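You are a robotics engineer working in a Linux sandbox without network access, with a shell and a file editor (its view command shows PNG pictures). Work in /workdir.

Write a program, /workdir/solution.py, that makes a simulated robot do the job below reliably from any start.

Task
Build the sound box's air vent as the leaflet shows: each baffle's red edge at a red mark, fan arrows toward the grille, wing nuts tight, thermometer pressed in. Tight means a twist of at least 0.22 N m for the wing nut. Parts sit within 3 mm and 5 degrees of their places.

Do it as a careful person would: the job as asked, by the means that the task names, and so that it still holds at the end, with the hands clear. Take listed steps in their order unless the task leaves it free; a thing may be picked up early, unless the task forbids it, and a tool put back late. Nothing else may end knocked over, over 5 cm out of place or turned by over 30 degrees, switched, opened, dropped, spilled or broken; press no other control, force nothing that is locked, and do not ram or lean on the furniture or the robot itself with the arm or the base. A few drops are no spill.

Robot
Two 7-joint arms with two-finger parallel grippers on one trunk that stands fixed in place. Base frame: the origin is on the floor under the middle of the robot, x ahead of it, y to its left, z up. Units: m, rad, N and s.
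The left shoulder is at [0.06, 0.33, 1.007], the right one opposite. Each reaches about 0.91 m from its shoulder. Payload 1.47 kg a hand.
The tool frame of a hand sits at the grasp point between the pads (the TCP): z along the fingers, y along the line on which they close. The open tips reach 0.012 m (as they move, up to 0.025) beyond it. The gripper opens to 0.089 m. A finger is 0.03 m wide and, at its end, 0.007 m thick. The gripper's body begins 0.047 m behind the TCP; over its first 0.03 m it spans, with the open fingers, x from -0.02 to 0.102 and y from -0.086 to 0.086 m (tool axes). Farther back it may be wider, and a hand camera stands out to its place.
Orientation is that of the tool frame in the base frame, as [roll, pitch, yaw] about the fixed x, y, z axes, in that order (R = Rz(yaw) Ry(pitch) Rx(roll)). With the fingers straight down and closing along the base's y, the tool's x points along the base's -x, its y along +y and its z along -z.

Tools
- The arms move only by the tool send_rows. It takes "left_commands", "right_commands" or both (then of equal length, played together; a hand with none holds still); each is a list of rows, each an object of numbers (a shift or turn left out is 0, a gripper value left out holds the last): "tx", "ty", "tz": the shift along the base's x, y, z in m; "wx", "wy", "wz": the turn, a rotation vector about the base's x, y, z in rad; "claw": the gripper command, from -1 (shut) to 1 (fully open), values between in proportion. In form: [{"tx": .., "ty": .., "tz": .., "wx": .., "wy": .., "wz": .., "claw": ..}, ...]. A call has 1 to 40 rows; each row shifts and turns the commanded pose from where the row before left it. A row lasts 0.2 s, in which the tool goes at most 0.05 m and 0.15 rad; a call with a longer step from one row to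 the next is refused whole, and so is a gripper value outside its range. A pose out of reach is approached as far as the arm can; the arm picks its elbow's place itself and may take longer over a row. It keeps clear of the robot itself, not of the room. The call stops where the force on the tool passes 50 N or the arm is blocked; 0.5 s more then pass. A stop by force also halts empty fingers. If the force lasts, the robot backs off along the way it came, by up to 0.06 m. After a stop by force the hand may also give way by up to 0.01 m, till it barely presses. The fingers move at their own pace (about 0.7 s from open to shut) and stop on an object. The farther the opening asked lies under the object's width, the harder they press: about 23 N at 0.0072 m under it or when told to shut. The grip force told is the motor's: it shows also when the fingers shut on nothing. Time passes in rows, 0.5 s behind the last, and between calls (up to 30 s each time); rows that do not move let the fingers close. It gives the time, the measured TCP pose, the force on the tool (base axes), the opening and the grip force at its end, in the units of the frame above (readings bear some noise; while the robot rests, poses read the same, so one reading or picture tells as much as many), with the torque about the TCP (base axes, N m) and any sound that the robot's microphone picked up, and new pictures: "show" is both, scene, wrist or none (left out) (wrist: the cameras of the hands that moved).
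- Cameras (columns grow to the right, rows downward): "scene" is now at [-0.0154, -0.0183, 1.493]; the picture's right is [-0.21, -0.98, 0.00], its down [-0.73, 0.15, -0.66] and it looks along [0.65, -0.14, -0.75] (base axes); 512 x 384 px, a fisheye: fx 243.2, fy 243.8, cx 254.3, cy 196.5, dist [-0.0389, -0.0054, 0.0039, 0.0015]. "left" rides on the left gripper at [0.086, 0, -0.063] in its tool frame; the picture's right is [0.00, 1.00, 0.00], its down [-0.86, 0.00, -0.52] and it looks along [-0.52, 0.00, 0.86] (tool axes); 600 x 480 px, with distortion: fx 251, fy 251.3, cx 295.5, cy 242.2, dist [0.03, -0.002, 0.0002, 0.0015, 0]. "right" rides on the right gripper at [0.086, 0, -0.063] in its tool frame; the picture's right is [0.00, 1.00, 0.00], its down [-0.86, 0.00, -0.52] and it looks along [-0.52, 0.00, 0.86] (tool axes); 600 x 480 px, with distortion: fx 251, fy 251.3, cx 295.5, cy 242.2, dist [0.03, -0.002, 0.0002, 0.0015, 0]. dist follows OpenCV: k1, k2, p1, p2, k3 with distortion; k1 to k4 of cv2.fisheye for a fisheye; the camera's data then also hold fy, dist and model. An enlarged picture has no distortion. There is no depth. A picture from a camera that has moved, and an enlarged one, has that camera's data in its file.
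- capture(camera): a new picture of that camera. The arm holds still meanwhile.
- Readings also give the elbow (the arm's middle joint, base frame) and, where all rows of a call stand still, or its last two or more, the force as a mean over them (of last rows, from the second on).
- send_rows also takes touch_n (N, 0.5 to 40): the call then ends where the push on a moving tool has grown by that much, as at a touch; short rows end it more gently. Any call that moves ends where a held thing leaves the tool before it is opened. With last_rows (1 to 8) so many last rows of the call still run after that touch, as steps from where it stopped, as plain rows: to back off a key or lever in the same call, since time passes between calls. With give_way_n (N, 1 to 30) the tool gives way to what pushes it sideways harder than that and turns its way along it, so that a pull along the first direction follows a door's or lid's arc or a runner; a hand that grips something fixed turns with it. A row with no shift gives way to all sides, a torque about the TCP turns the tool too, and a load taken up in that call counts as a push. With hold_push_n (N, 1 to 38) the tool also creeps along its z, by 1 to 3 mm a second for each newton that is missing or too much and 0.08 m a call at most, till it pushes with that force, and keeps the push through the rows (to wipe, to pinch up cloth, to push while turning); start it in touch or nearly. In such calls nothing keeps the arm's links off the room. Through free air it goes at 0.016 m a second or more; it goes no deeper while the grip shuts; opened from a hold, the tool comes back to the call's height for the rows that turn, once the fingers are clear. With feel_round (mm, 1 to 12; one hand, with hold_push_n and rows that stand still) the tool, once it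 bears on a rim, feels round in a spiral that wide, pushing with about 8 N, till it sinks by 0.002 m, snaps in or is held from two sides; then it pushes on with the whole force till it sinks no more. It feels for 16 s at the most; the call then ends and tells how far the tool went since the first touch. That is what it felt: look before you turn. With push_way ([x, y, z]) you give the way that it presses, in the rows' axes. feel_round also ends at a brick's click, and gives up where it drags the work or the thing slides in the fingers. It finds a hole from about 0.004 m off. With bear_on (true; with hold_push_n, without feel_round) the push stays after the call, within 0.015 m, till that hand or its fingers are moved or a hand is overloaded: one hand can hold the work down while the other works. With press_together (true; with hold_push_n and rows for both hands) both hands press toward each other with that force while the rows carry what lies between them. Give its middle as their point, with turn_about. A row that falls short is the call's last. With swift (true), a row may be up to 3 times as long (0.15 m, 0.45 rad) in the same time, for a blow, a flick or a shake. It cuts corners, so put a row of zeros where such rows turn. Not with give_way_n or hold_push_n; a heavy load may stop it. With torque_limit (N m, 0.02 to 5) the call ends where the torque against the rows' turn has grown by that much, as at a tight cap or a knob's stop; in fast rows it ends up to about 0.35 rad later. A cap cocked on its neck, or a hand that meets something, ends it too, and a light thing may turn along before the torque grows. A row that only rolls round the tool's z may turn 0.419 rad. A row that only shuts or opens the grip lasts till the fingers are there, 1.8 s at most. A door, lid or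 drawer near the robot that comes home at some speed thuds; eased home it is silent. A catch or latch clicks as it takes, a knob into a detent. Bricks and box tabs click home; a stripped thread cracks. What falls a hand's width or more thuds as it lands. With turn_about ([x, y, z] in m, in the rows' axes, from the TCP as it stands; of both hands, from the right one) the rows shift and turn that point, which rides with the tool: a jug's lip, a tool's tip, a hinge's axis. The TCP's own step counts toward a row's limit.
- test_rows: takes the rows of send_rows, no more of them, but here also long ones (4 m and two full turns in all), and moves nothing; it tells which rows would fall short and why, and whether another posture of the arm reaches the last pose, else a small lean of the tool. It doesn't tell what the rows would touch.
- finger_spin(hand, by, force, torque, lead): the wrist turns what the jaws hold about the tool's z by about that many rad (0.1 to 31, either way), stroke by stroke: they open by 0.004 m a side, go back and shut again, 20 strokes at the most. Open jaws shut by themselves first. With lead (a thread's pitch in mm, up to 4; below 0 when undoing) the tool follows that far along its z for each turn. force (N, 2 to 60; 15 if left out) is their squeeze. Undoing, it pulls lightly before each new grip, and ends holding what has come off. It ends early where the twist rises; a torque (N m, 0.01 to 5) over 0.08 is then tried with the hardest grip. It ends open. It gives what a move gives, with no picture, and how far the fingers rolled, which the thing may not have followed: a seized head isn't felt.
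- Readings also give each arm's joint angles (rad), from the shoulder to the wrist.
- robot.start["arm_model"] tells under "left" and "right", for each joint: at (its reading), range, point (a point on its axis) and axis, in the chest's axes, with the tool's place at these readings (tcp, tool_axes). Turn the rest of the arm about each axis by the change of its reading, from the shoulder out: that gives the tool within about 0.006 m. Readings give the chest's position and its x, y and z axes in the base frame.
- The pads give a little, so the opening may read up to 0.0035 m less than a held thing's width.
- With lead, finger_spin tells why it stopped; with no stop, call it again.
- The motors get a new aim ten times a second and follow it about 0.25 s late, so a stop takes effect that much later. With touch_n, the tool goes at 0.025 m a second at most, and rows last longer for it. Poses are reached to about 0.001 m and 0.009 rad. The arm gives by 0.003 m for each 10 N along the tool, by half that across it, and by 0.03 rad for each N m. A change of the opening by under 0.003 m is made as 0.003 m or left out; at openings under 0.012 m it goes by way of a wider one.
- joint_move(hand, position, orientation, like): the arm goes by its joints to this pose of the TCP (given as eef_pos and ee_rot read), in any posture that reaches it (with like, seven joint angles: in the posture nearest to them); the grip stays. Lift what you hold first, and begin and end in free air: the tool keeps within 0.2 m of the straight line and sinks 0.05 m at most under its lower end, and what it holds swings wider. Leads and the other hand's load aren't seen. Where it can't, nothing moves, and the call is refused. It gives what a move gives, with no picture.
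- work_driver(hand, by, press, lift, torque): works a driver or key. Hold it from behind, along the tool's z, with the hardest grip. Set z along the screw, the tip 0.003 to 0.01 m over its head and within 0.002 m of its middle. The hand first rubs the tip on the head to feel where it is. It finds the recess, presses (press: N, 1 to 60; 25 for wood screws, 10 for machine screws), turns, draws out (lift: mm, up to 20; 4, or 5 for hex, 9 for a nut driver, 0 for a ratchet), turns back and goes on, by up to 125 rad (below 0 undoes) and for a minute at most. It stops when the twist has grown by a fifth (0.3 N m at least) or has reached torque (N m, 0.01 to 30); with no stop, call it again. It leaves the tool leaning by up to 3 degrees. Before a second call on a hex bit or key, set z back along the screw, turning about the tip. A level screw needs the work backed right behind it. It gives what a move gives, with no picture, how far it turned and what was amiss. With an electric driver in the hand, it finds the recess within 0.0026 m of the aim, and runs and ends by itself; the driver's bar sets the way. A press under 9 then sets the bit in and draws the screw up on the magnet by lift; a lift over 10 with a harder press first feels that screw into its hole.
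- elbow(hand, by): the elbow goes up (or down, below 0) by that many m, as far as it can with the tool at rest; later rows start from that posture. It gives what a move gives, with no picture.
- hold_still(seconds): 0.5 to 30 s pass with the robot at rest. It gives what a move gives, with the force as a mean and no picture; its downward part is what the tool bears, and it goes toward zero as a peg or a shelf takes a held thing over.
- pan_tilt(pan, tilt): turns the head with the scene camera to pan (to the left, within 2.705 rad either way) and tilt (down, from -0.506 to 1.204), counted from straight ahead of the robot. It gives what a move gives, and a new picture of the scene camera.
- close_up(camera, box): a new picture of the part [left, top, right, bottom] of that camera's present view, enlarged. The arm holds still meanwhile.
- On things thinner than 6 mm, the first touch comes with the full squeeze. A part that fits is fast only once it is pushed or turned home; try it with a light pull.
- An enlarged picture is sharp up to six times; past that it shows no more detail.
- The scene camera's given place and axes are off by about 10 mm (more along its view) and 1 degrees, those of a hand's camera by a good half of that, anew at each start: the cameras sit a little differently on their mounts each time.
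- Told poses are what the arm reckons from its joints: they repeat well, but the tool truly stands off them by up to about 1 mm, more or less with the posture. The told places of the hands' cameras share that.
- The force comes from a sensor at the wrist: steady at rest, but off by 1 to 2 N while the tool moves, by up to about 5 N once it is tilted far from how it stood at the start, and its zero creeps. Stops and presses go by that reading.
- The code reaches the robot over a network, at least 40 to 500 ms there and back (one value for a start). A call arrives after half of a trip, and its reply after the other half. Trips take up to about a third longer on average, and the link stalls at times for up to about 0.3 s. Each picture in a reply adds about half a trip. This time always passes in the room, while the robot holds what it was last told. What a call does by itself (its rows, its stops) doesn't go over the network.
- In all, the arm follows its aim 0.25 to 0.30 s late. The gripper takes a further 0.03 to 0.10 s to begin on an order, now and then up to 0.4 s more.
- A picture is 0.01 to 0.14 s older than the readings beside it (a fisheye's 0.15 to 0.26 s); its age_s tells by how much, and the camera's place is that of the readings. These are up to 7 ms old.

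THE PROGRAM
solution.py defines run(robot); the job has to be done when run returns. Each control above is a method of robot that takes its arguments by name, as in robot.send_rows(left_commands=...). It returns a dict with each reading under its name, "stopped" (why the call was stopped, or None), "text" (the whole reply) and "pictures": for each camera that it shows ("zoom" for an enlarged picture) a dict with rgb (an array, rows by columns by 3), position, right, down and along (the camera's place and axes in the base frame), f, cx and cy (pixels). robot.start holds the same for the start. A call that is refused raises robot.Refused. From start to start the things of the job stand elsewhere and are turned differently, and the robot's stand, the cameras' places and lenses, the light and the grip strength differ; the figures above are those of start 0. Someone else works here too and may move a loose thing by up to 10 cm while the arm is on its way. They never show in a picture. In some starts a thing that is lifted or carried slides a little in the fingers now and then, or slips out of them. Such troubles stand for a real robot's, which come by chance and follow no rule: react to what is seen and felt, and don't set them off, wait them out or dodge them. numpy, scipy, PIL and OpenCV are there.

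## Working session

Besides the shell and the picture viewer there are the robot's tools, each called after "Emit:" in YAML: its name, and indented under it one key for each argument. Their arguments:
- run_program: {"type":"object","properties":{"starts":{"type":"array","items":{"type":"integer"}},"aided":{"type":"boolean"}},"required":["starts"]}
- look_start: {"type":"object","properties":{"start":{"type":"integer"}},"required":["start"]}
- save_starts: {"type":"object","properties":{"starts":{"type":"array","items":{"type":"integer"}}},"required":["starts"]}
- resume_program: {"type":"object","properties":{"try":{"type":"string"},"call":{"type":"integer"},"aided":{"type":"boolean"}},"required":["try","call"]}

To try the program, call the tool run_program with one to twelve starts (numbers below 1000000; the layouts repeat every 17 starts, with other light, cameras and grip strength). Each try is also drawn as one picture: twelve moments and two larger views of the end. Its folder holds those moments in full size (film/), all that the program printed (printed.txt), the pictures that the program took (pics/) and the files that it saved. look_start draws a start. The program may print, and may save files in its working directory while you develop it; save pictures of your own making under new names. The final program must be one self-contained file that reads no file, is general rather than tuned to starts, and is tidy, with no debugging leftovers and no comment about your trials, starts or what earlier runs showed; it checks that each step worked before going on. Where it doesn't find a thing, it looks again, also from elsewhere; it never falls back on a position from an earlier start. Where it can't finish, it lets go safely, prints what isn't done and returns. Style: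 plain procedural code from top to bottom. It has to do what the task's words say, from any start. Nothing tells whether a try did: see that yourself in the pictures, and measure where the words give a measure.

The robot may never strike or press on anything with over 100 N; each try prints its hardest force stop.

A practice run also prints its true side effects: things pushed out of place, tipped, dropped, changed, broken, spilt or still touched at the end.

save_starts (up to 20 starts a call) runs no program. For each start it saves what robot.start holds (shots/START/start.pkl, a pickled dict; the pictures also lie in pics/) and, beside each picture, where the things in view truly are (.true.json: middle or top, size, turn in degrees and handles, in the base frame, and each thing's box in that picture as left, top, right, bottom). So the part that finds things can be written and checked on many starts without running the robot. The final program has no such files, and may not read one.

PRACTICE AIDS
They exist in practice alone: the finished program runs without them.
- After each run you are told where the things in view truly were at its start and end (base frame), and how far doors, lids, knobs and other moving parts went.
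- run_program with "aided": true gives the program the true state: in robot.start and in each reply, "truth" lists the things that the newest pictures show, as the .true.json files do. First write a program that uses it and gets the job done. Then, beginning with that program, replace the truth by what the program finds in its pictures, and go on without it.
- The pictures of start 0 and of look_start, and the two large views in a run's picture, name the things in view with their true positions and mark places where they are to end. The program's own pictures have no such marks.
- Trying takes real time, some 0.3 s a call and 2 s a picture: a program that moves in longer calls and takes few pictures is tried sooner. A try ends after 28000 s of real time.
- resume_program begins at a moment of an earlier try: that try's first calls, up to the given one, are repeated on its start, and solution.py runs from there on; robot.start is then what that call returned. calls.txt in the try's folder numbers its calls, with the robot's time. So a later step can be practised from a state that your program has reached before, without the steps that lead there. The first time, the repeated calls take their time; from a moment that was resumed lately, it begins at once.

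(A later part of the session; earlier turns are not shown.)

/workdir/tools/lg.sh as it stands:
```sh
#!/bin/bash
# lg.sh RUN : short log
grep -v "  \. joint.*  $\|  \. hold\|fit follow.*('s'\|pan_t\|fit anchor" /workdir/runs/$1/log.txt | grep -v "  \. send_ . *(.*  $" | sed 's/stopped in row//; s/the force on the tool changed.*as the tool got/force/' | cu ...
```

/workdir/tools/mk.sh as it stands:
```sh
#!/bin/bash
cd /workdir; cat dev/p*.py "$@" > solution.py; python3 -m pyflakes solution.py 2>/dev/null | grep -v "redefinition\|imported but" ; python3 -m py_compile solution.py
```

```bash
cd /workdir; tools/lg.sh 031_start60 170 | head -30; echo; tools/lg.sh 032_start60 170 | head -40; echo; tools/lg.sh 033_start56 190 | head -60
```

```text
[496 1148] CASE 029_start60/step9_496.pkl
[496 1148] STEP 9 screw_on_nut () real 1007 cpu 1 MB 98
[496 1148] PLAN  wing nut 1 right to None cost 2.5 grasp (0.0 -5.5 33.5 | 180.0 15.0 -90.0) 0.9s
[506 1167] fit follow wing nut 1 [('r', 506)] share 0.79 d (0.1 0.1 0.1 | -0.0 0.1 0.0) ERR(-0.2 -0.6 0.7 yaw 0 tilt 0/0)
[507 1171]   . send_ r {'touch_n': 6} (596.1 -23.7 807.1 | 179.9 14.8 178.2) F [0.7, -0.4, -0.3] M [0.06, 0.08, 0.02] w 49.9 g 0.0  
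[508 1175]   . send_ r {'touch_n': 4} (607.5 -24.1 764.2 | 180.0 14.8 178.2) F [0.8, -0.4, 0.1] M [0.09, 0.1, 0.02] w 49.9 g 0.0  
[510 1180]   . send_ r {'touch_n': 12} (607.7 -24.0 794.1 | 179.9 14.8 178.2) F [0.4, -0.4, -0.6] M [0.09, 0.04, 0.01] w 38.1 g 27.8  
[514 1189]   . send_ r {'touch_n': 5} (557.6 4.8 792.2 | 180.0 15.0 119.9) F [0.9, -0.2, -0.2] M [0.05, 0.13, -0.03] w 38.1 g 27.4  
[515 1192]   . send_ r {'touch_n': 5} (557.3 4.5 764.1 | -180.0 15.0 120.0) F [0.9, 0.4, 0.2] M [-0.03, 0.09, -0.03] w 38.1 g 27.9 STOP  12 (right hand): force 
[515 1192] LOWER wing nut 1 -0.0
[517 1196] PLAN  wing nut 1 right to duct cost 0.4 grasp (24.5 -0.0 28.2 | 180.0 0.0 180.0) 0.2s
[523 1205] fit follow wing nut 1 [('r', 523)] share 0.85 d (0.5 -0.6 -0.0 | 0.0 -0.0 -0.5) ERR(-0.4 -0.4 0.5 yaw -0 tilt 0/0)
[524 1208]   . send_ r {'touch_n': 6} (538.9 -12.6 803.8 | 179.7 -0.1 29.7) F [0.5, -0.4, 0.2] M [0.08, 0.05, 0.0] w 20.1 g 0.1  
[525 1211]   . send_ r {'touch_n': 4} (539.1 -12.5 758.9 | 179.7 -0.1 29.7) F [0.8, -0.3, 0.1] M [0.07, 0.11, 0.0] w 20.1 g 0.0  
[527 1215]   . send_ r {'touch_n': 12} (538.9 -12.8 789.2 | 179.7 -0.1 29.7) F [0.7, -0.4, -0.3] M [0.07, 0.09, -0.01] w 3.1 g 25.2  
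[532 1222] fit follow duct [('r', 532)] share 0.97 d (1.9 0.5 0.2 | -0.2 0.1 0.6) ERR(-0.2 -0.1 0.4 yaw 0 tilt 0/0)
[538 1233] fit sight_stud stud [('r', 535), ('r', 537)] share 0.99 d (0.5 0.3 -0.1 | 0.0 0.0 0.0) 
[539 1236]   . send_ r {'touch_n': 4} (683.2 -176.5 884.2 | 179.8 0.2 6.3) F [0.6, -0.1, 0.0] M [0.04, 0.08, 0.0] w 3.1 g 24.9  
[540 1238]   . send_ r {'touch_n': 3} (683.3 -176.5 878.5 | 179.9 0.2 6.3) F [1.0, -0.2, 0.0] M [0.07, 0.13, 0.0] w 3.1 g 24.5 STOP  8 (right hand): force 
[541 1240]   . send_ r {'touch_n': 2} (683.3 -176.5 878.5 | 179.9 0.2 6.3) F [0.8, -0.3, -0.4] M [0.07, 0.13, -0.01] w 3.1 g 25.4 STOP  3 (right hand): force 
[550 1252] fit follow wing nut 1 [('r', 550)] share 0.85 d (1.1 0.0 -0.0 | 0.1 0.0 0.1) ERR(0.1 0.1 0.9 yaw 0 tilt 0/0)
[551 1255]   . send_ r {'touch_n': 6} (708.5 -173.4 932.4 | 179.9 0.2 6.3) F [1.1, -0.5, 0.3] M [0.09, 0.14, 0.0] w 20.1 g 0.1  
[552 1259]   . send_ r {'touch_n': 4} (708.3 -173.5 887.3 | 179.9 0.2 6.3) F [0.9, -0.3, 0.4] M [0.08, 0.13, -0.01] w 20.1 g 0.1  
[555 1264]   . send_ r {'torque_limit': 0.12} (707.8 -174.7 887.7 | -180.0 0.2 -76.3) F [-0.6, -1.6, 3.9] M [0.02, 0.15, 0.03] w 3.1 g 25.0  
[559 1273]   . send_ r {'torque_limit': 0.12} (708.0 -174.0 885.3 | 179.9 0.2 -69.8) F [0.7, -0.2, 0.0] M [0.02, 0.12, 0.01] w 3.1 g 25.7  
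[563 1282]   . send_ r {'torque_limit': 0.12} (708.1 -174.0 885.9 | 179.9 0.3 -69.3) F [0.5, -0.3, -0.1] M [0.03, 0.09, 0.01] w 3.1 g 25.4  
[567 1292]   . send_ r {'torque_limit': 0.12} (707.8 -173.7 886.5 | 180.0 0.3 -69.7) F [0.9, 0.2, 2.4] M [0.08, 0.16, 0.03] w 3.1 g 25.2  
[571 1301]   . send_ r {'torque_limit': 0.12} (708.3 -173.7 886.3 | 179.9 0.3 -69.4) F [1.0, -0.1, -0.2] M [0.07, 0.16, 0.01] w 3.1 g 25.3  
[575 1310]   . send_ r {'torque_limit': 0.12} (707.9 -174.1 885.2 | -179.9 -0.0 -69.2) F [-0.5, -2.1, 0.5] M [0.02, 0.12, 0.01] w 3.1 g 25.0  
[579 1318]   . send_ r {'torque_limit': 0.12} (708.1 -173.5 885.2 | 179.8 0.1 -69.0) F [1.2, 0.3, 0.2] M [-0.05, 0.07, 0.01] w 3.1 g 25.5  

[558 1284] CASE 029_start60/step9_558.pkl
[558 1284] STEP 9 screw_on_nut () real 85 cpu 1 MB 98
[564 1294] fit follow wing nut 1 [('r', 564)] share 0.53 d (-0.3 0.4 0.0 | -0.0 -0.1 0.6) ERR(-0.5 1.0 1.0 yaw 0 tilt 112/112)
[565 1298]   . send_ r {'touch_n': 6} (594.2 -17.3 804.7 | -179.8 7.2 140.4) F [0.9, -0.3, -0.1] M [0.07, 0.12, -0.02] w 40.9 g 0.1  
[566 1302]   . send_ r {'touch_n': 4} (600.0 -20.9 755.8 | -179.9 7.1 140.4) F [0.4, -0.2, 0.8] M [0.08, 0.08, 0.0] w 40.9 g 0.2  
[568 1307]   . send_ r {'touch_n': 12} (599.8 -21.7 785.4 | -179.9 7.2 140.4) F [0.6, -0.3, -0.3] M [0.06, 0.08, -0.01] w 12.7 g 28.2  
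[572 1315]   . send_ r {'touch_n': 5} (551.3 7.9 784.7 | -179.9 7.2 140.4) F [1.1, -0.2, -0.1] M [0.05, 0.15, -0.01] w 12.7 g 27.8  
[573 1318]   . send_ r {'touch_n': 5} (551.5 8.2 756.8 | -179.9 7.2 140.4) F [0.8, -0.1, 0.3] M [0.06, 0.1, -0.01] w 12.7 g 27.8 STOP  12 (right hand): force 
[573 1318] LOWER wing nut 1 -0.2
[588 1345] SEARCH wing nut 1 [582, 585, 588] ['0.54', '0.54', '0.53'] (567.6 -3.5 739.4 | 112.0 0.0 -72.6) ERR(-0.8 -0.1 0.9 yaw -1 tilt 112/99) 4.7s
[588 1345] SEARCH wing nut 1 [582, 585, 588] ['0.71', '0.71', '0.71'] (568.1 -3.4 737.3 | 100.4 -0.5 -72.5) ERR(-0.8 -0.2 0.6 yaw -1 tilt 100/99) 8.9s
[588 1345] PLAN  wing nut 1 right to None cost 8.3 grasp (0.0 25.9 12.6 | 0.0 -69.0 90.0) 1.0s
[597 1377] fit follow wing nut 1 [('r', 597)] share 0.91 d (1.0 0.8 -0.1 | 0.0 -0.1 0.2) ERR(0.3 0.6 0.5 yaw -0 tilt 100/99)
[598 1380]   . send_ r {'touch_n': 6} (560.5 -4.4 804.8 | -179.4 -10.7 -162.3) F [1.0, 0.1, 0.3] M [0.01, 0.12, 0.01] w 49.6 g 0.0  
[599 1384]   . send_ r {'touch_n': 4} (551.1 -6.9 755.6 | -179.4 -10.7 -162.3) F [1.4, 0.0, 0.6] M [0.05, 0.15, -0.02] w 49.6 g 0.0  
[601 1389]   . send_ r {'touch_n': 12} (551.5 -7.2 785.7 | -179.8 -10.5 -162.5) F [0.5, -0.2, -0.1] M [0.05, 0.07, -0.01] w 38.1 g 27.9  
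[607 1401]   . send_ r {'touch_n': 5} (682.4 -140.0 898.2 | 176.7 -85.9 93.4) F [0.6, -1.7, 1.3] M [-0.18, -0.01, 0.09] w 38.1 g 27.8  
[608 1404]   . send_ r {'touch_n': 5} (682.5 -140.2 869.7 | 174.2 -86.1 96.0) F [1.0, -1.6, 1.9] M [-0.14, -0.01, 0.13] w 38.1 g 27.9 STOP  12 (right hand): force 
[608 1404] LOWER wing nut 1 -0.3
[626 1434] SEARCH wing nut 1 [620, 623, 626] ['0.88', '0.88', '0.87'] (681.5 -127.6 843.6 | -0.0 0.0 -0.9) ERR(-0.5 -0.5 -0.9 yaw 0 tilt 0/0) 4.8s
[626 1434] PLAN  wing nut 1 right to duct cost 0.5 grasp (-24.5 0.0 28.2 | 180.0 0.0 0.0) 0.2s
[632 1448] fit follow wing nut 1 [('r', 632)] share 0.87 d (0.1 0.5 -0.0 | 0.1 0.0 0.3) ERR(-0.4 -0.1 -0.9 yaw 0 tilt 0/0)
[633 1451]   . send_ r {'touch_n': 6} (657.3 -126.9 917.0 | -179.7 0.1 -0.6) F [0.4, -0.3, 0.3] M [0.07, 0.04, -0.01] w 20.5 g 0.0  
[634 1455]   . send_ r {'touch_n': 4} (657.2 -126.6 872.2 | -179.7 0.1 -0.6) F [0.6, -0.1, 0.3] M [0.04, 0.07, 0.0] w 20.5 g 0.1  
[636 1459]   . send_ r {'touch_n': 12} (657.5 -126.6 902.9 | -179.7 0.1 -0.6) F [0.6, -0.3, -0.2] M [0.05, 0.08, -0.01] w 3.1 g 25.1  
[640 1464] fit follow duct [('r', 640)] share 0.97 d (0.2 -0.2 0.3 | -0.1 0.2 0.0) ERR(-0.2 0.1 0.7 yaw 0 tilt 0/0)
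[646 1475] fit sight_stud stud [('r', 643), ('r', 645)] share 0.99 d (0.5 -0.2 -0.7 | 0.0 0.0 0.0) 
[647 1478]   . send_ r {'touch_n': 4} (683.7 -176.5 883.2 | -180.0 0.0 6.7) F [0.5, -0.3, 0.1] M [0.07, 0.05, -0.01] w 3.1 g 25.0  
[648 1480]   . send_ r {'touch_n': 3} (683.8 -176.5 877.6 | -180.0 0.1 6.7) F [0.4, -0.2, -0.1] M [0.04, 0.07, -0.01] w 3.1 g 25.2 STOP  6 (right hand): force 
[649 1482]   . send_ r {'touch_n': 2} (683.8 -176.5 877.6 | -180.0 0.0 6.7) F [0.4, -0.2, -0.3] M [0.04, 0.06, -0.01] w 3.1 g 24.9 STOP  3 (right hand): force 
[658 1494] fit follow wing nut 1 [('r', 658)] share 0.86 d (1.5 -0.1 -0.1 | 0.6 -0.3 0.3) ERR(0.6 0.1 1.1 yaw -0 tilt 0/0)
[659 1498]   . send_ r {'touch_n': 6} (708.4 -174.5 932.4 | -179.7 -0.4 6.7) F [0.4, -0.3, 0.3] M [0.06, 0.05, -0.01] w 20.1 g 0.1  
[660 1502]   . send_ r {'touch_n': 4} (708.2 -174.5 887.7 | -179.7 -0.4 6.7) F [0.3, -0.5, 0.2] M [0.1, 0.03, 0.0] w 20.1 g 0.1  
[663 1506]   . send_ r {'torque_limit': 0.12} (707.8 -174.1 887.6 | -179.5 -0.4 -75.8) F [-0.8, -0.4, 3.8] M [0.06, 0.08, 0.03] w 3.1 g 25.3  
[667 1516]   . send_ r {'torque_limit': 0.12} (707.8 -174.0 887.1 | -179.7 -0.1 -69.6) F [0.0, -0.6, 0.4] M [0.06, 0.02, 0.0] w 3.1 g 25.3  
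[671 1525]   . send_ r {'torque_limit': 0.12} (708.0 -173.8 885.8 | -179.5 -0.1 -69.4) F [0.5, 0.0, 0.3] M [0.03, 0.07, 0.0] w 3.1 g 25.1  
[675 1534]   . send_ r {'torque_limit': 0.12} (707.9 -173.8 886.5 | -179.6 -0.1 -69.0) F [-0.2, -0.3, 2.6] M [0.05, 0.05, 0.01] w 3.1 g 25.6  
[679 1543]   . send_ r {'torque_limit': 0.12} (708.1 -173.9 886.3 | -179.5 -0.2 -69.1) F [0.4, -0.4, 0.1] M [0.07, 0.06, -0.01] w 3.1 g 25.9  
[683 1552]   . send_ r {'torque_limit': 0.12} (707.7 -174.1 885.4 | -179.4 -0.3 -69.1) F [0.6, -0.2, 0.2] M [0.02, 0.08, -0.01] w 3.1 g 25.2  
[687 1561]   . send_ r {'torque_limit': 0.12} (708.7 -174.1 884.8 | -179.7 -0.3 -69.6) F [-0.2, -0.5, 2.4] M [0.11, 0.05, 0.01] w 3.1 g 25.4  

[467 972] CASE 029_start56/trouble_467.pkl
[482 988] SEARCH thermometer [482] ['0.57', '0.57', '0.57'] (860.0 -361.8 751.4 | 72.7 0.0 -69.6) ERR(3.5 5.2 -0.4 yaw 9 tilt 73/73) 3.2s
[482 988] SEARCH thermometer [482] ['0.57', '0.57', '0.57'] (860.0 -361.8 751.4 | 72.7 0.0 -69.6) ERR(3.5 5.2 -0.4 yaw 9 tilt 73/73) 2.6s
[495 1035] SEARCH wing nut 1 [488, 492, 495] ['0.24', '0.24', '0.23'] (712.2 -235.7 800.1 | 112.0 -0.0 158.3) ERR(-1.6 1.5 2.5 yaw 9 tilt 112/126) 6.3s
[495 1035] SEARCH wing nut 1 [488, 492, 495] ['0.59', '0.35', '0.31'] (712.2 -234.8 800.8 | 128.0 9.6 149.8) ERR(-0.2 0.2 1.0 yaw 1 tilt 127/126) 10.6s
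[495 1035] fit best_find wing nut 1 [('r', 488), ('r', 492), ('r', 495)] share 0.59 d (0.0 0.1 -0.0 | -0.5 -0.2 -0.2) ERR(-0.2 0.2 1.0 yaw 1 tilt 128/126)
[507 1080] SEARCH wing nut 1 [501, 504, 507] ['0.46', '0.43', '0.37'] (711.9 -236.4 797.6 | 112.0 -0.0 145.5) ERR(-0.2 -0.1 0.0 yaw -4 tilt 112/126) 6.7s
[507 1080] SEARCH wing nut 1 [501, 504, 507] ['0.60', '0.59', '0.49'] (711.9 -235.7 799.4 | 118.6 10.1 149.0) ERR(-0.1 -0.0 0.9 yaw 0 tilt 118/126) 9.1s
[507 1080] fit best_find wing nut 1 [('r', 501), ('r', 504), ('r', 507)] share 0.61 d (0.0 0.1 0.1 | -0.8 0.4 -0.1) ERR(-0.1 -0.0 0.9 yaw 0 tilt 119/126)
[507 1080] STEP 9 screw_on_nut () real 940 cpu 92 MB 259
[513 1118] fit follow wing nut 1 [('r', 513)] share 0.72 d (1.0 -0.3 0.4 | 0.6 -0.6 3.0) ERR(0.5 -0.0 1.4 yaw 3 tilt 117/126)
[514 1123]   . send_ r {'touch_n': 6} (707.7 -246.8 863.3 | 179.6 -7.8 62.8) F [0.0, -0.3, -0.4] M [0.05, -0.01, 0.0] w 49.6 g 0.0  
[515 1126]   . send_ r {'touch_n': 4} (710.8 -240.9 814.8 | 179.4 -7.7 62.8) F [-1.3, -0.9, 2.0] M [-0.04, -0.06, -0.05] w 49.6 g 0.1  
[517 1130]   . send_ r {'touch_n': 12} (710.7 -240.5 843.0 | 179.9 -7.9 63.1) F [-0.3, 0.2, -4.4] M [0.23, -0.09, -0.01] w 5.3 g 27.3  
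[518 1132]   . send_ r  (710.2 -240.5 889.2 | 179.9 -7.8 63.1) F [0.3, -0.2, -0.6] M [0.04, 0.02, 0.0] w 0.0 g 22.3 STOP  4 (right hand): the held thing left the tool 
[518 1132] TROUBLE the wing nut slipped out of the fingers
[533 1148] SEARCH thermometer [533] ['0.58', '0.58', '0.58'] (860.0 -361.7 751.5 | 72.7 0.0 -69.2) ERR(3.4 5.5 -0.3 yaw 10 tilt 73/73) 4.4s
[533 1148] SEARCH thermometer [533] ['0.58', '0.58', '0.58'] (860.0 -361.7 751.5 | 72.7 0.0 -69.2) ERR(3.4 5.5 -0.3 yaw 10 tilt 73/73) 2.5s
[545 1188] SEARCH wing nut 1 [539, 542, 545] ['0.18', '0.07', '0.00'] (756.4 -189.8 791.1 | -0.0 0.0 28.0) ERR(29.4 13.2 62.6 yaw 20 tilt 0/138) 4.0s
[545 1188] SEARCH wing nut 1 [539, 542, 545] ['0.20', '0.19', '0.18'] (708.5 -189.0 838.0 | -152.0 -75.2 -30.1) ERR(-9.3 13.8 97.8 yaw -38 tilt 103/138) 7.4s
[557 1214] SEARCH wing nut 1 [551, 554, 557] ['0.28', '0.22', '0.20'] (771.4 -150.9 730.0 | 0.0 -0.0 -88.0) ERR(44.4 52.1 1.5 yaw 84 tilt 0/138) 5.0s
[557 1214] SEARCH wing nut 1 [551, 554, 557] ['0.32', '0.25', '0.24'] (779.0 -155.5 736.7 | 151.2 83.0 -26.2) ERR(42.5 47.1 -2.3 yaw -34 tilt 96/138) 7.5s
[557 1214] fit best_find wing nut 1 [('r', 551), ('r', 554), ('r', 557)] share 0.28 d (0.1 -0.4 -3.6 | -29.1 1.6 -3.7) ERR(44.9 56.4 -3.4 yaw 81 tilt 29/138)
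[569 1249] SEARCH wing nut 1 [563, 566, 569] ['0.58', '0.55', '0.38'] (756.2 -78.0 730.0 | -0.0 -0.0 -81.6) ERR(29.2 125.0 1.5 yaw -90 tilt 0/138) 4.8s
[569 1249] SEARCH wing nut 1 [563, 566, 569] ['0.32', '0.28', '0.24'] (767.5 -98.5 781.3 | -95.2 77.2 92.2) ERR(31.1 103.3 43.1 yaw 84 tilt 91/138) 6.1s
[569 1249] fit best_find wing nut 1 [('r', 563), ('r', 566), ('r', 569)] share 0.64 d (-0.5 2.9 -0.4 | 14.8 2.7 -0.1) ERR(29.1 125.4 0.8 yaw -90 tilt 15/138)
[582 1281] SEARCH wing nut 1 [576, 579, 582] ['0.37', '0.36', '0.34'] (757.9 -81.9 751.8 | -0.0 -0.0 98.0) ERR(30.9 121.1 23.3 yaw 90 tilt 0/138) 4.9s
[582 1281] SEARCH wing nut 1 [576, 579, 582] ['0.37', '0.36', '0.33'] (756.9 -75.4 731.1 | 0.1 -17.2 -81.8) ERR(29.5 130.4 2.2 yaw -90 tilt 17/138) 6.4s
[582 1281] fit best_find wing nut 1 [('r', 576), ('r', 579), ('r', 582)] share 0.40 d (-1.0 6.8 -0.7 | -10.3 -1.8 0.2) ERR(29.6 129.5 22.4 yaw -90 tilt 10/138)
[582 1281] STEP 9 screw_on_nut () real 1152 cpu 184 MB 269
[582 1281] TROUBLE no hand can bring the wing nut to its place
[594 1320] SEARCH thermometer [594] ['0.57', '0.57', '0.42'] (860.1 -361.8 751.4 | 72.7 0.0 -69.3) ERR(3.5 5.3 -0.5 yaw 10 tilt 73/73) 2.9s
[594 1320] SEARCH thermometer [594] ['0.57', '0.57', '0.42'] (860.1 -361.8 751.4 | 72.7 0.0 -69.3) ERR(3.5 5.3 -0.5 yaw 10 tilt 73/73) 3.0s
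[594 1320] STEP 9 screw_on_nut () real 1212 cpu 218 MB 273
[594 1320] TROUBLE no hand can bring the wing nut to its place
[605 1359] SEARCH thermometer [605] ['0.57', '0.56', '0.36'] (860.1 -361.8 751.4 | 72.7 0.0 -69.5) ERR(3.6 5.2 -0.4 yaw 9 tilt 73/73) 2.8s
[605 1359] SEARCH thermometer [605] ['0.57', '0.56', '0.36'] (860.1 -361.8 751.4 | 72.7 0.0 -69.5) ERR(3.6 5.2 -0.4 yaw 9 tilt 73/73) 2.5s
[605 1359] STEP 9 screw_on_nut () real 1273 cpu 255 MB 273
[605 1359] TROUBLE no hand can bring the wing nut to its place
[605 1359] RESULT False
```

```bash
cd /workdir; export OMP_NUM_THREADS=1; (python3 tools/fake.py 0 1 2 3 4 5 6 7 > /tmp/f1.txt 2>&1 &) ; python3 tools/fake.py 8 9 10 11 12 13 14 15 16 > /tmp/f2.txt 2>&1; sleep 5; cat /tmp/f1.txt /tmp/f2.txt | cut -c1-420
```

```text
0 0:r15/15(0.7) | 1:r15/15(0.4) | 2:r15/15(0.9) | 3:r5/5(0.7) | 4:l30/30(2.2) | 5:l35/35(2.7) | 6:l20/20(0.9) | 7:r10/10(0.4) | 8:r20/20(1.4) l0/0(0.5) | 9:r30/30(1.3) r0/0(0.4) | 10:r33/40(1.5)  16s
1 0:r0/0(0.7) | 1:r5/5(0.4) JUMP2.2-bring | 2:r5/5(0.8) | 3:r0/0(0.3) | 4:r5/5(0.5) | 5:r20/20(0.6) | 6:l0/0(0.3) | 7:r0/0(0.2) | 8:r0/0(0.4) | 9:r0/0(0.4) | 10:r23/50(1.5)  16s
2 0:r0/0(0.7) | 1:r15/15(1.3) | 2:r20/20(1.8) JUMP1.1-close_on | 3:l25/25(0.9) | 4:l15/15(0.8) | 5:l15/15(0.5) | 6:l5/5(0.5) | 7:r5/5(0.2) | 8:r0/0(0.8) l0/0(0.4) | 9:r0/0(0.4) | 10:r19/70(2.4)  16s
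3 0:r0/0(0.7) | 1:r0/0(0.3) | 2:r5/5(0.8) | 3:r5/5(0.6) | 4:r10/10(0.9) | 5:r20/20(1.0) | 6:l15/15(0.5) JUMP0.6-close_on | 7:r5/5(0.3) JUMP0.6-close_on JUMP0.7-draw_clear | 8:r0/0(0.4) | 9:r0/0(0.4) | 10:r22/60(2.5)  13s
4 0:r0/0(0.7) | 1:r20/20(0.6) | 2:r30/30(1.3) | 3:l10/10(0.6) | 4:l5/5(0.4) | 5:l5/5(0.3) | 6:l0/0(0.3) | 7:l0/0(0.2) | 8:r0/0(0.9) l0/0(0.4) | 9:r0/0(0.4) | 10:r20/13(2.0) l33/40(1.4)  24s
5 0:r15/15(0.7) | 1:r25/25(0.9) | 2:r30/30(1.4) | 3:l25/25(2.4) | 4:l15/15(1.0) | 5:l20/20(0.8) | 6:l10/10(0.3) | 7:l20/20(0.7) | 8:r0/0(0.8) l0/0(0.3) | 9:r0/0(0.5) | 10:r33/40(1.8)  14s
6 0:r5/5(0.7) | 1:r25/25(0.7) | 2:r30/30(1.4) JUMP0.7-draw_clear | 3:l30/30(2.1) | 4:l20/20(1.1) | 5:l20/20(1.0) JUMP0.7-bring | 6:l10/10(0.4) JUMP1.2-draw_clear | 7:l20/20(0.7) | 8:r0/0(0.8) l0/0(0.3) | 9:r0/0(0.9) | 10:r43/30(2.1)  16s
7 0:r0/0(0.7) | 1:r0/0(1.2) | 2:r10/10(0.9) | 3:r10/10(0.5) | 4:r5/5(0.6) | 5:r15/15(0.4) | 6:l15/15(0.5) | 7:r0/0(0.2) | 8:r0/0(1.0) | 9:r0/0(0.4) | 10:r9/10(0.3)  13s
8 0:r0/0(0.7) | 1:r0/0(0.3) | 2:r5/5(0.8) JUMP0.9-close_on | 3:r20/20(1.5) | 4:l20/20(0.9) | 5:l20/20(1.0) | 6:l10/10(0.4) | 7:r0/0(0.2) | 8:r0/0(0.4) | 9:r0/0(0.4) | 10:r34/9(2.5) l33/40(1.4)  21s
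9 0:r15/15(0.7) | 1:r30/30(1.5) | 2:r40/40(2.3) | 3:l0/90(10.2) >r55/35(3.5) 33s | 4:l10/10(1.8) | 5:l20/20(0.7) | 6:l15/15(0.4) | 7:l20/20(1.0) | 8:r20/20(1.0) l0/0(0.3) | 9:r0/0(0.8) | 10:r17/9(1.7) r33/40(1.4)  51s
10 0:r0/0(0.7) | 1:r0/0(0.3) | 2:r0/0(0.7) | 3:r10/10(0.7) | 4:l0/0(0.3) | 5:l10/10(0.4) | 6:l5/5(0.4) | 7:r0/0(0.2) | 8:r0/0(0.4) | 9:r0/0(0.4) | 10:r25/50(1.7)  14s
11 0:r0/0(0.7) | 1:r10/10(0.3) | 2:r10/10(0.8) | 3:r0/0(0.8) | 4:l15/15(0.9) | 5:l15/15(0.9) | 6:l5/5(0.3) | 7:r0/0(0.2) | 8:r0/0(0.8) | 9:r0/0(0.4) | 10:r17/9(1.9) r43/30(1.5)  15s 27s
12 0:r0/0(0.7) | 1:r15/15(0.5) | 2:r15/15(1.1) JUMP0.8-close_on | 3:l20/20(1.4) | 4:l15/15(0.7) | 5:l20/20(0.6) | 6:l5/5(0.3) | 7:r0/0(0.2) | 8:r0/0(0.8) l0/0(0.4) | 9:r0/0(0.4) | 10:r17/9(2.2) l33/40(1.4)  22s
13 0:r0/0(0.7) | 1:r5/5(0.3) | 2:r5/5(0.8) | 3:r10/10(1.2) | 4:l20/20(1.3) | 5:r20/20(0.9) | 6:l20/20(0.6) | 7:r0/0(0.2) | 8:r0/0(0.6) | 9:r0/0(0.3) | 10:r19/70(2.6)  11s
14 0:r25/25(1.2) | 1:r0/0(0.3) | 2:r0/0(0.7) | 3:l5/5(0.3) | 4:l10/10(0.4) | 5:l15/15(0.8) | 6:l20/20(1.0) | 7:r5/5(0.2) | 8:r10/10(0.8) l0/0(0.4) | 9:r0/0(0.3) | 10:r50/49(5.1) r23/50(1.5)  24s
15 0:r0/0(0.7) | 1:r0/0(0.3) | 2:r5/5(0.8) | 3:r5/5(0.5) | 4:r5/5(0.9) | 5:l20/20(1.0) JUMP1.3-close_on | 6:l5/5(0.3) JUMP0.7-close_on | 7:r0/0(0.3) | 8:r0/0(0.4) | 9:r0/0(0.4) | 10:r34/40(1.7)  15s
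16 0:r0/0(0.8) | 1:r0/0(0.3) | 2:r0/0(0.8) | 3:r0/0(0.3) | 4:l20/20(0.8) | 5:r0/0(0.8) | 6:l5/5(0.4) | 7:r5/5(0.3) JUMP0.9-close_on | 8:r0/0(0.4) | 9:r0/0(0.4) | 10:r33/40(1.5)  13s
```

```bash
cd /workdir && for r in 029_start60 029_start56; do grep "PLAN\|STEP" runs/$r/log.txt | sed -n 5,14p | cut -c1-170; done; tools/mk.sh; wc solution.py; python3 - <<'EOT'
import pickle,numpy as np
S=pickle.load(open('/tmp/st_9_3.pkl','rb'))
for k,T in S['PLACE'].items(): print(k,np.round(T[:3,3],3),round(np.degrees(np.arctan2(T[1,0],T[0,0]))))
S=pickle.load(open('/workdir/runs/029_start60/step3_166.pkl','rb'))
for k,T in S['PLACE'].items(): print(k,np.round(T[:3,3],3),round(np.degrees(np.arctan2(T[1,0],T[0,0]))))
EOT
```

```text
[139 359] STEP 2 put_in_plate (['grille'], 149, [0.0, 180.0]) real 844 cpu 139 MB 270
[139 359] PLAN  grille right to duct cost 2.3 grasp (-0.0 -3.9 49.6 | 180.0 -40.0 90.0) 0.3s
[166 422] STEP 3 put_in_plate (['baffle 1', 'baffle 2', 'baffle 3', 'baffle 4'], -88, [0.0]) real 920 cpu 150 MB 270
[166 422] PLAN  baffle 4 left to None cost 2.4 grasp (0.0 -15.0 40.0 | 180.0 0.0 -90.0) 1.4s
[189 477] PLAN  baffle 4 left to duct cost 1.3 grasp (0.0 -12.5 39.4 | 180.0 -25.0 -90.0) 1.5s
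[212 534] STEP 4 put_in_plate (['baffle 1', 'baffle 2', 'baffle 3', 'baffle 4'], 8, [0.0]) real 1055 cpu 165 MB 270
[212 534] PLAN  baffle 3 left to duct cost 1.8 grasp (-0.0 -14.0 39.9 | 180.0 10.0 90.0) 0.5s
[238 598] STEP 5 put_in_plate (['baffle 1', 'baffle 2', 'baffle 3', 'baffle 4'], -40, [180.0]) real 1121 cpu 176 MB 270
[238 598] PLAN  baffle 1 left to duct cost 0.7 grasp (-0.0 -17.1 39.6 | 180.0 -20.0 90.0) 0.4s
[264 658] STEP 6 put_in_plate (['baffle 1', 'baffle 2', 'baffle 3', 'baffle 4'], 56, [180.0]) real 1183 cpu 186 MB 270
[145 332] STEP 2 put_in_plate (['grille'], 149, [0.0, 180.0]) real 820 cpu 149 MB 270
[145 332] PLAN  grille right to duct cost 1.5 grasp (0.0 3.0 39.2 | 180.0 -30.0 -90.0) 1.1s
[170 388] STEP 3 put_in_plate (['baffle 1', 'baffle 2', 'baffle 3', 'baffle 4'], -88, [0.0]) real 921 cpu 162 MB 270
[170 388] PLAN  baffle 4 left to None cost 1.8 grasp (0.0 -15.0 40.0 | 180.0 0.0 -90.0) 5.3s
[193 435] PLAN  baffle 4 left to duct cost 1.5 grasp (0.0 -12.0 39.2 | 180.0 -30.0 -90.0) 1.2s
[217 487] STEP 4 put_in_plate (['baffle 1', 'baffle 2', 'baffle 3', 'baffle 4'], 8, [0.0]) real 1019 cpu 176 MB 270
[217 487] PLAN  baffle 2 left to duct cost 1.0 grasp (-0.0 -13.4 39.8 | 180.0 15.0 90.0) 0.9s
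[243 544] STEP 5 put_in_plate (['baffle 1', 'baffle 2', 'baffle 3', 'baffle 4'], -40, [180.0]) real 1085 cpu 188 MB 270
[243 544] PLAN  baffle 1 left to duct cost 0.8 grasp (-0.0 -17.1 39.6 | 180.0 -20.0 90.0) 0.6s
[269 598] STEP 6 put_in_plate (['baffle 1', 'baffle 2', 'baffle 3', 'baffle 4'], 56, [180.0]) real 1148 cpu 198 MB 270
 2026 13139 97935 solution.py
duct [0.707 0.014 0.73 ] 91
lid [0.549 0.011 0.73 ] 92
baffle 1 [0.709 0.274 0.781] -98
baffle 2 [0.716 0.323 0.781] -98
baffle 3 [0.724 0.372 0.781] -98
baffle 4 [0.731 0.422 0.781] -98
filter [ 0.709 -0.122  0.786] 91
grille [0.704 0.163 0.786] 91
fan [0.705 0.122 0.785] 91
rack 2 [ 0.631 -0.327  0.73 ] -89
nut holder [ 0.748 -0.308  0.73 ] -92
wing nut 1 [ 0.751 -0.248  0.79 ] -2
wing nut 2 [ 0.748 -0.303  0.79 ] -2
thermometer [ 0.745 -0.504  0.752] 81
leaflet [0.947 0.064 0.863] -90
duct [0.707 0.013 0.73 ] 90
leaflet [ 0.981 -0.111  0.864] -97
lid [0.548 0.011 0.731] 92
nut holder [ 0.749 -0.308  0.729] -92
rack 1 [ 0.632 -0.328  0.73 ] -89
rack 2 [0.72  0.347 0.729] 82
baffle 1 [0.73  0.422 0.78 ] -98
baffle 2 [0.716 0.323 0.78 ] -98
baffle 3 [0.709 0.274 0.78 ] -98
baffle 4 [0.723 0.372 0.78 ] -98
grille [0.705 0.163 0.786] -90
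fan [0.706 0.121 0.785] 90
thermometer [ 0.745 -0.508  0.752] 77
filter [ 0.707 -0.123  0.787] -90
wing nut 1 [ 0.748 -0.303  0.79 ] 177
wing nut 2 [ 0.75  -0.247  0.789] -2
```

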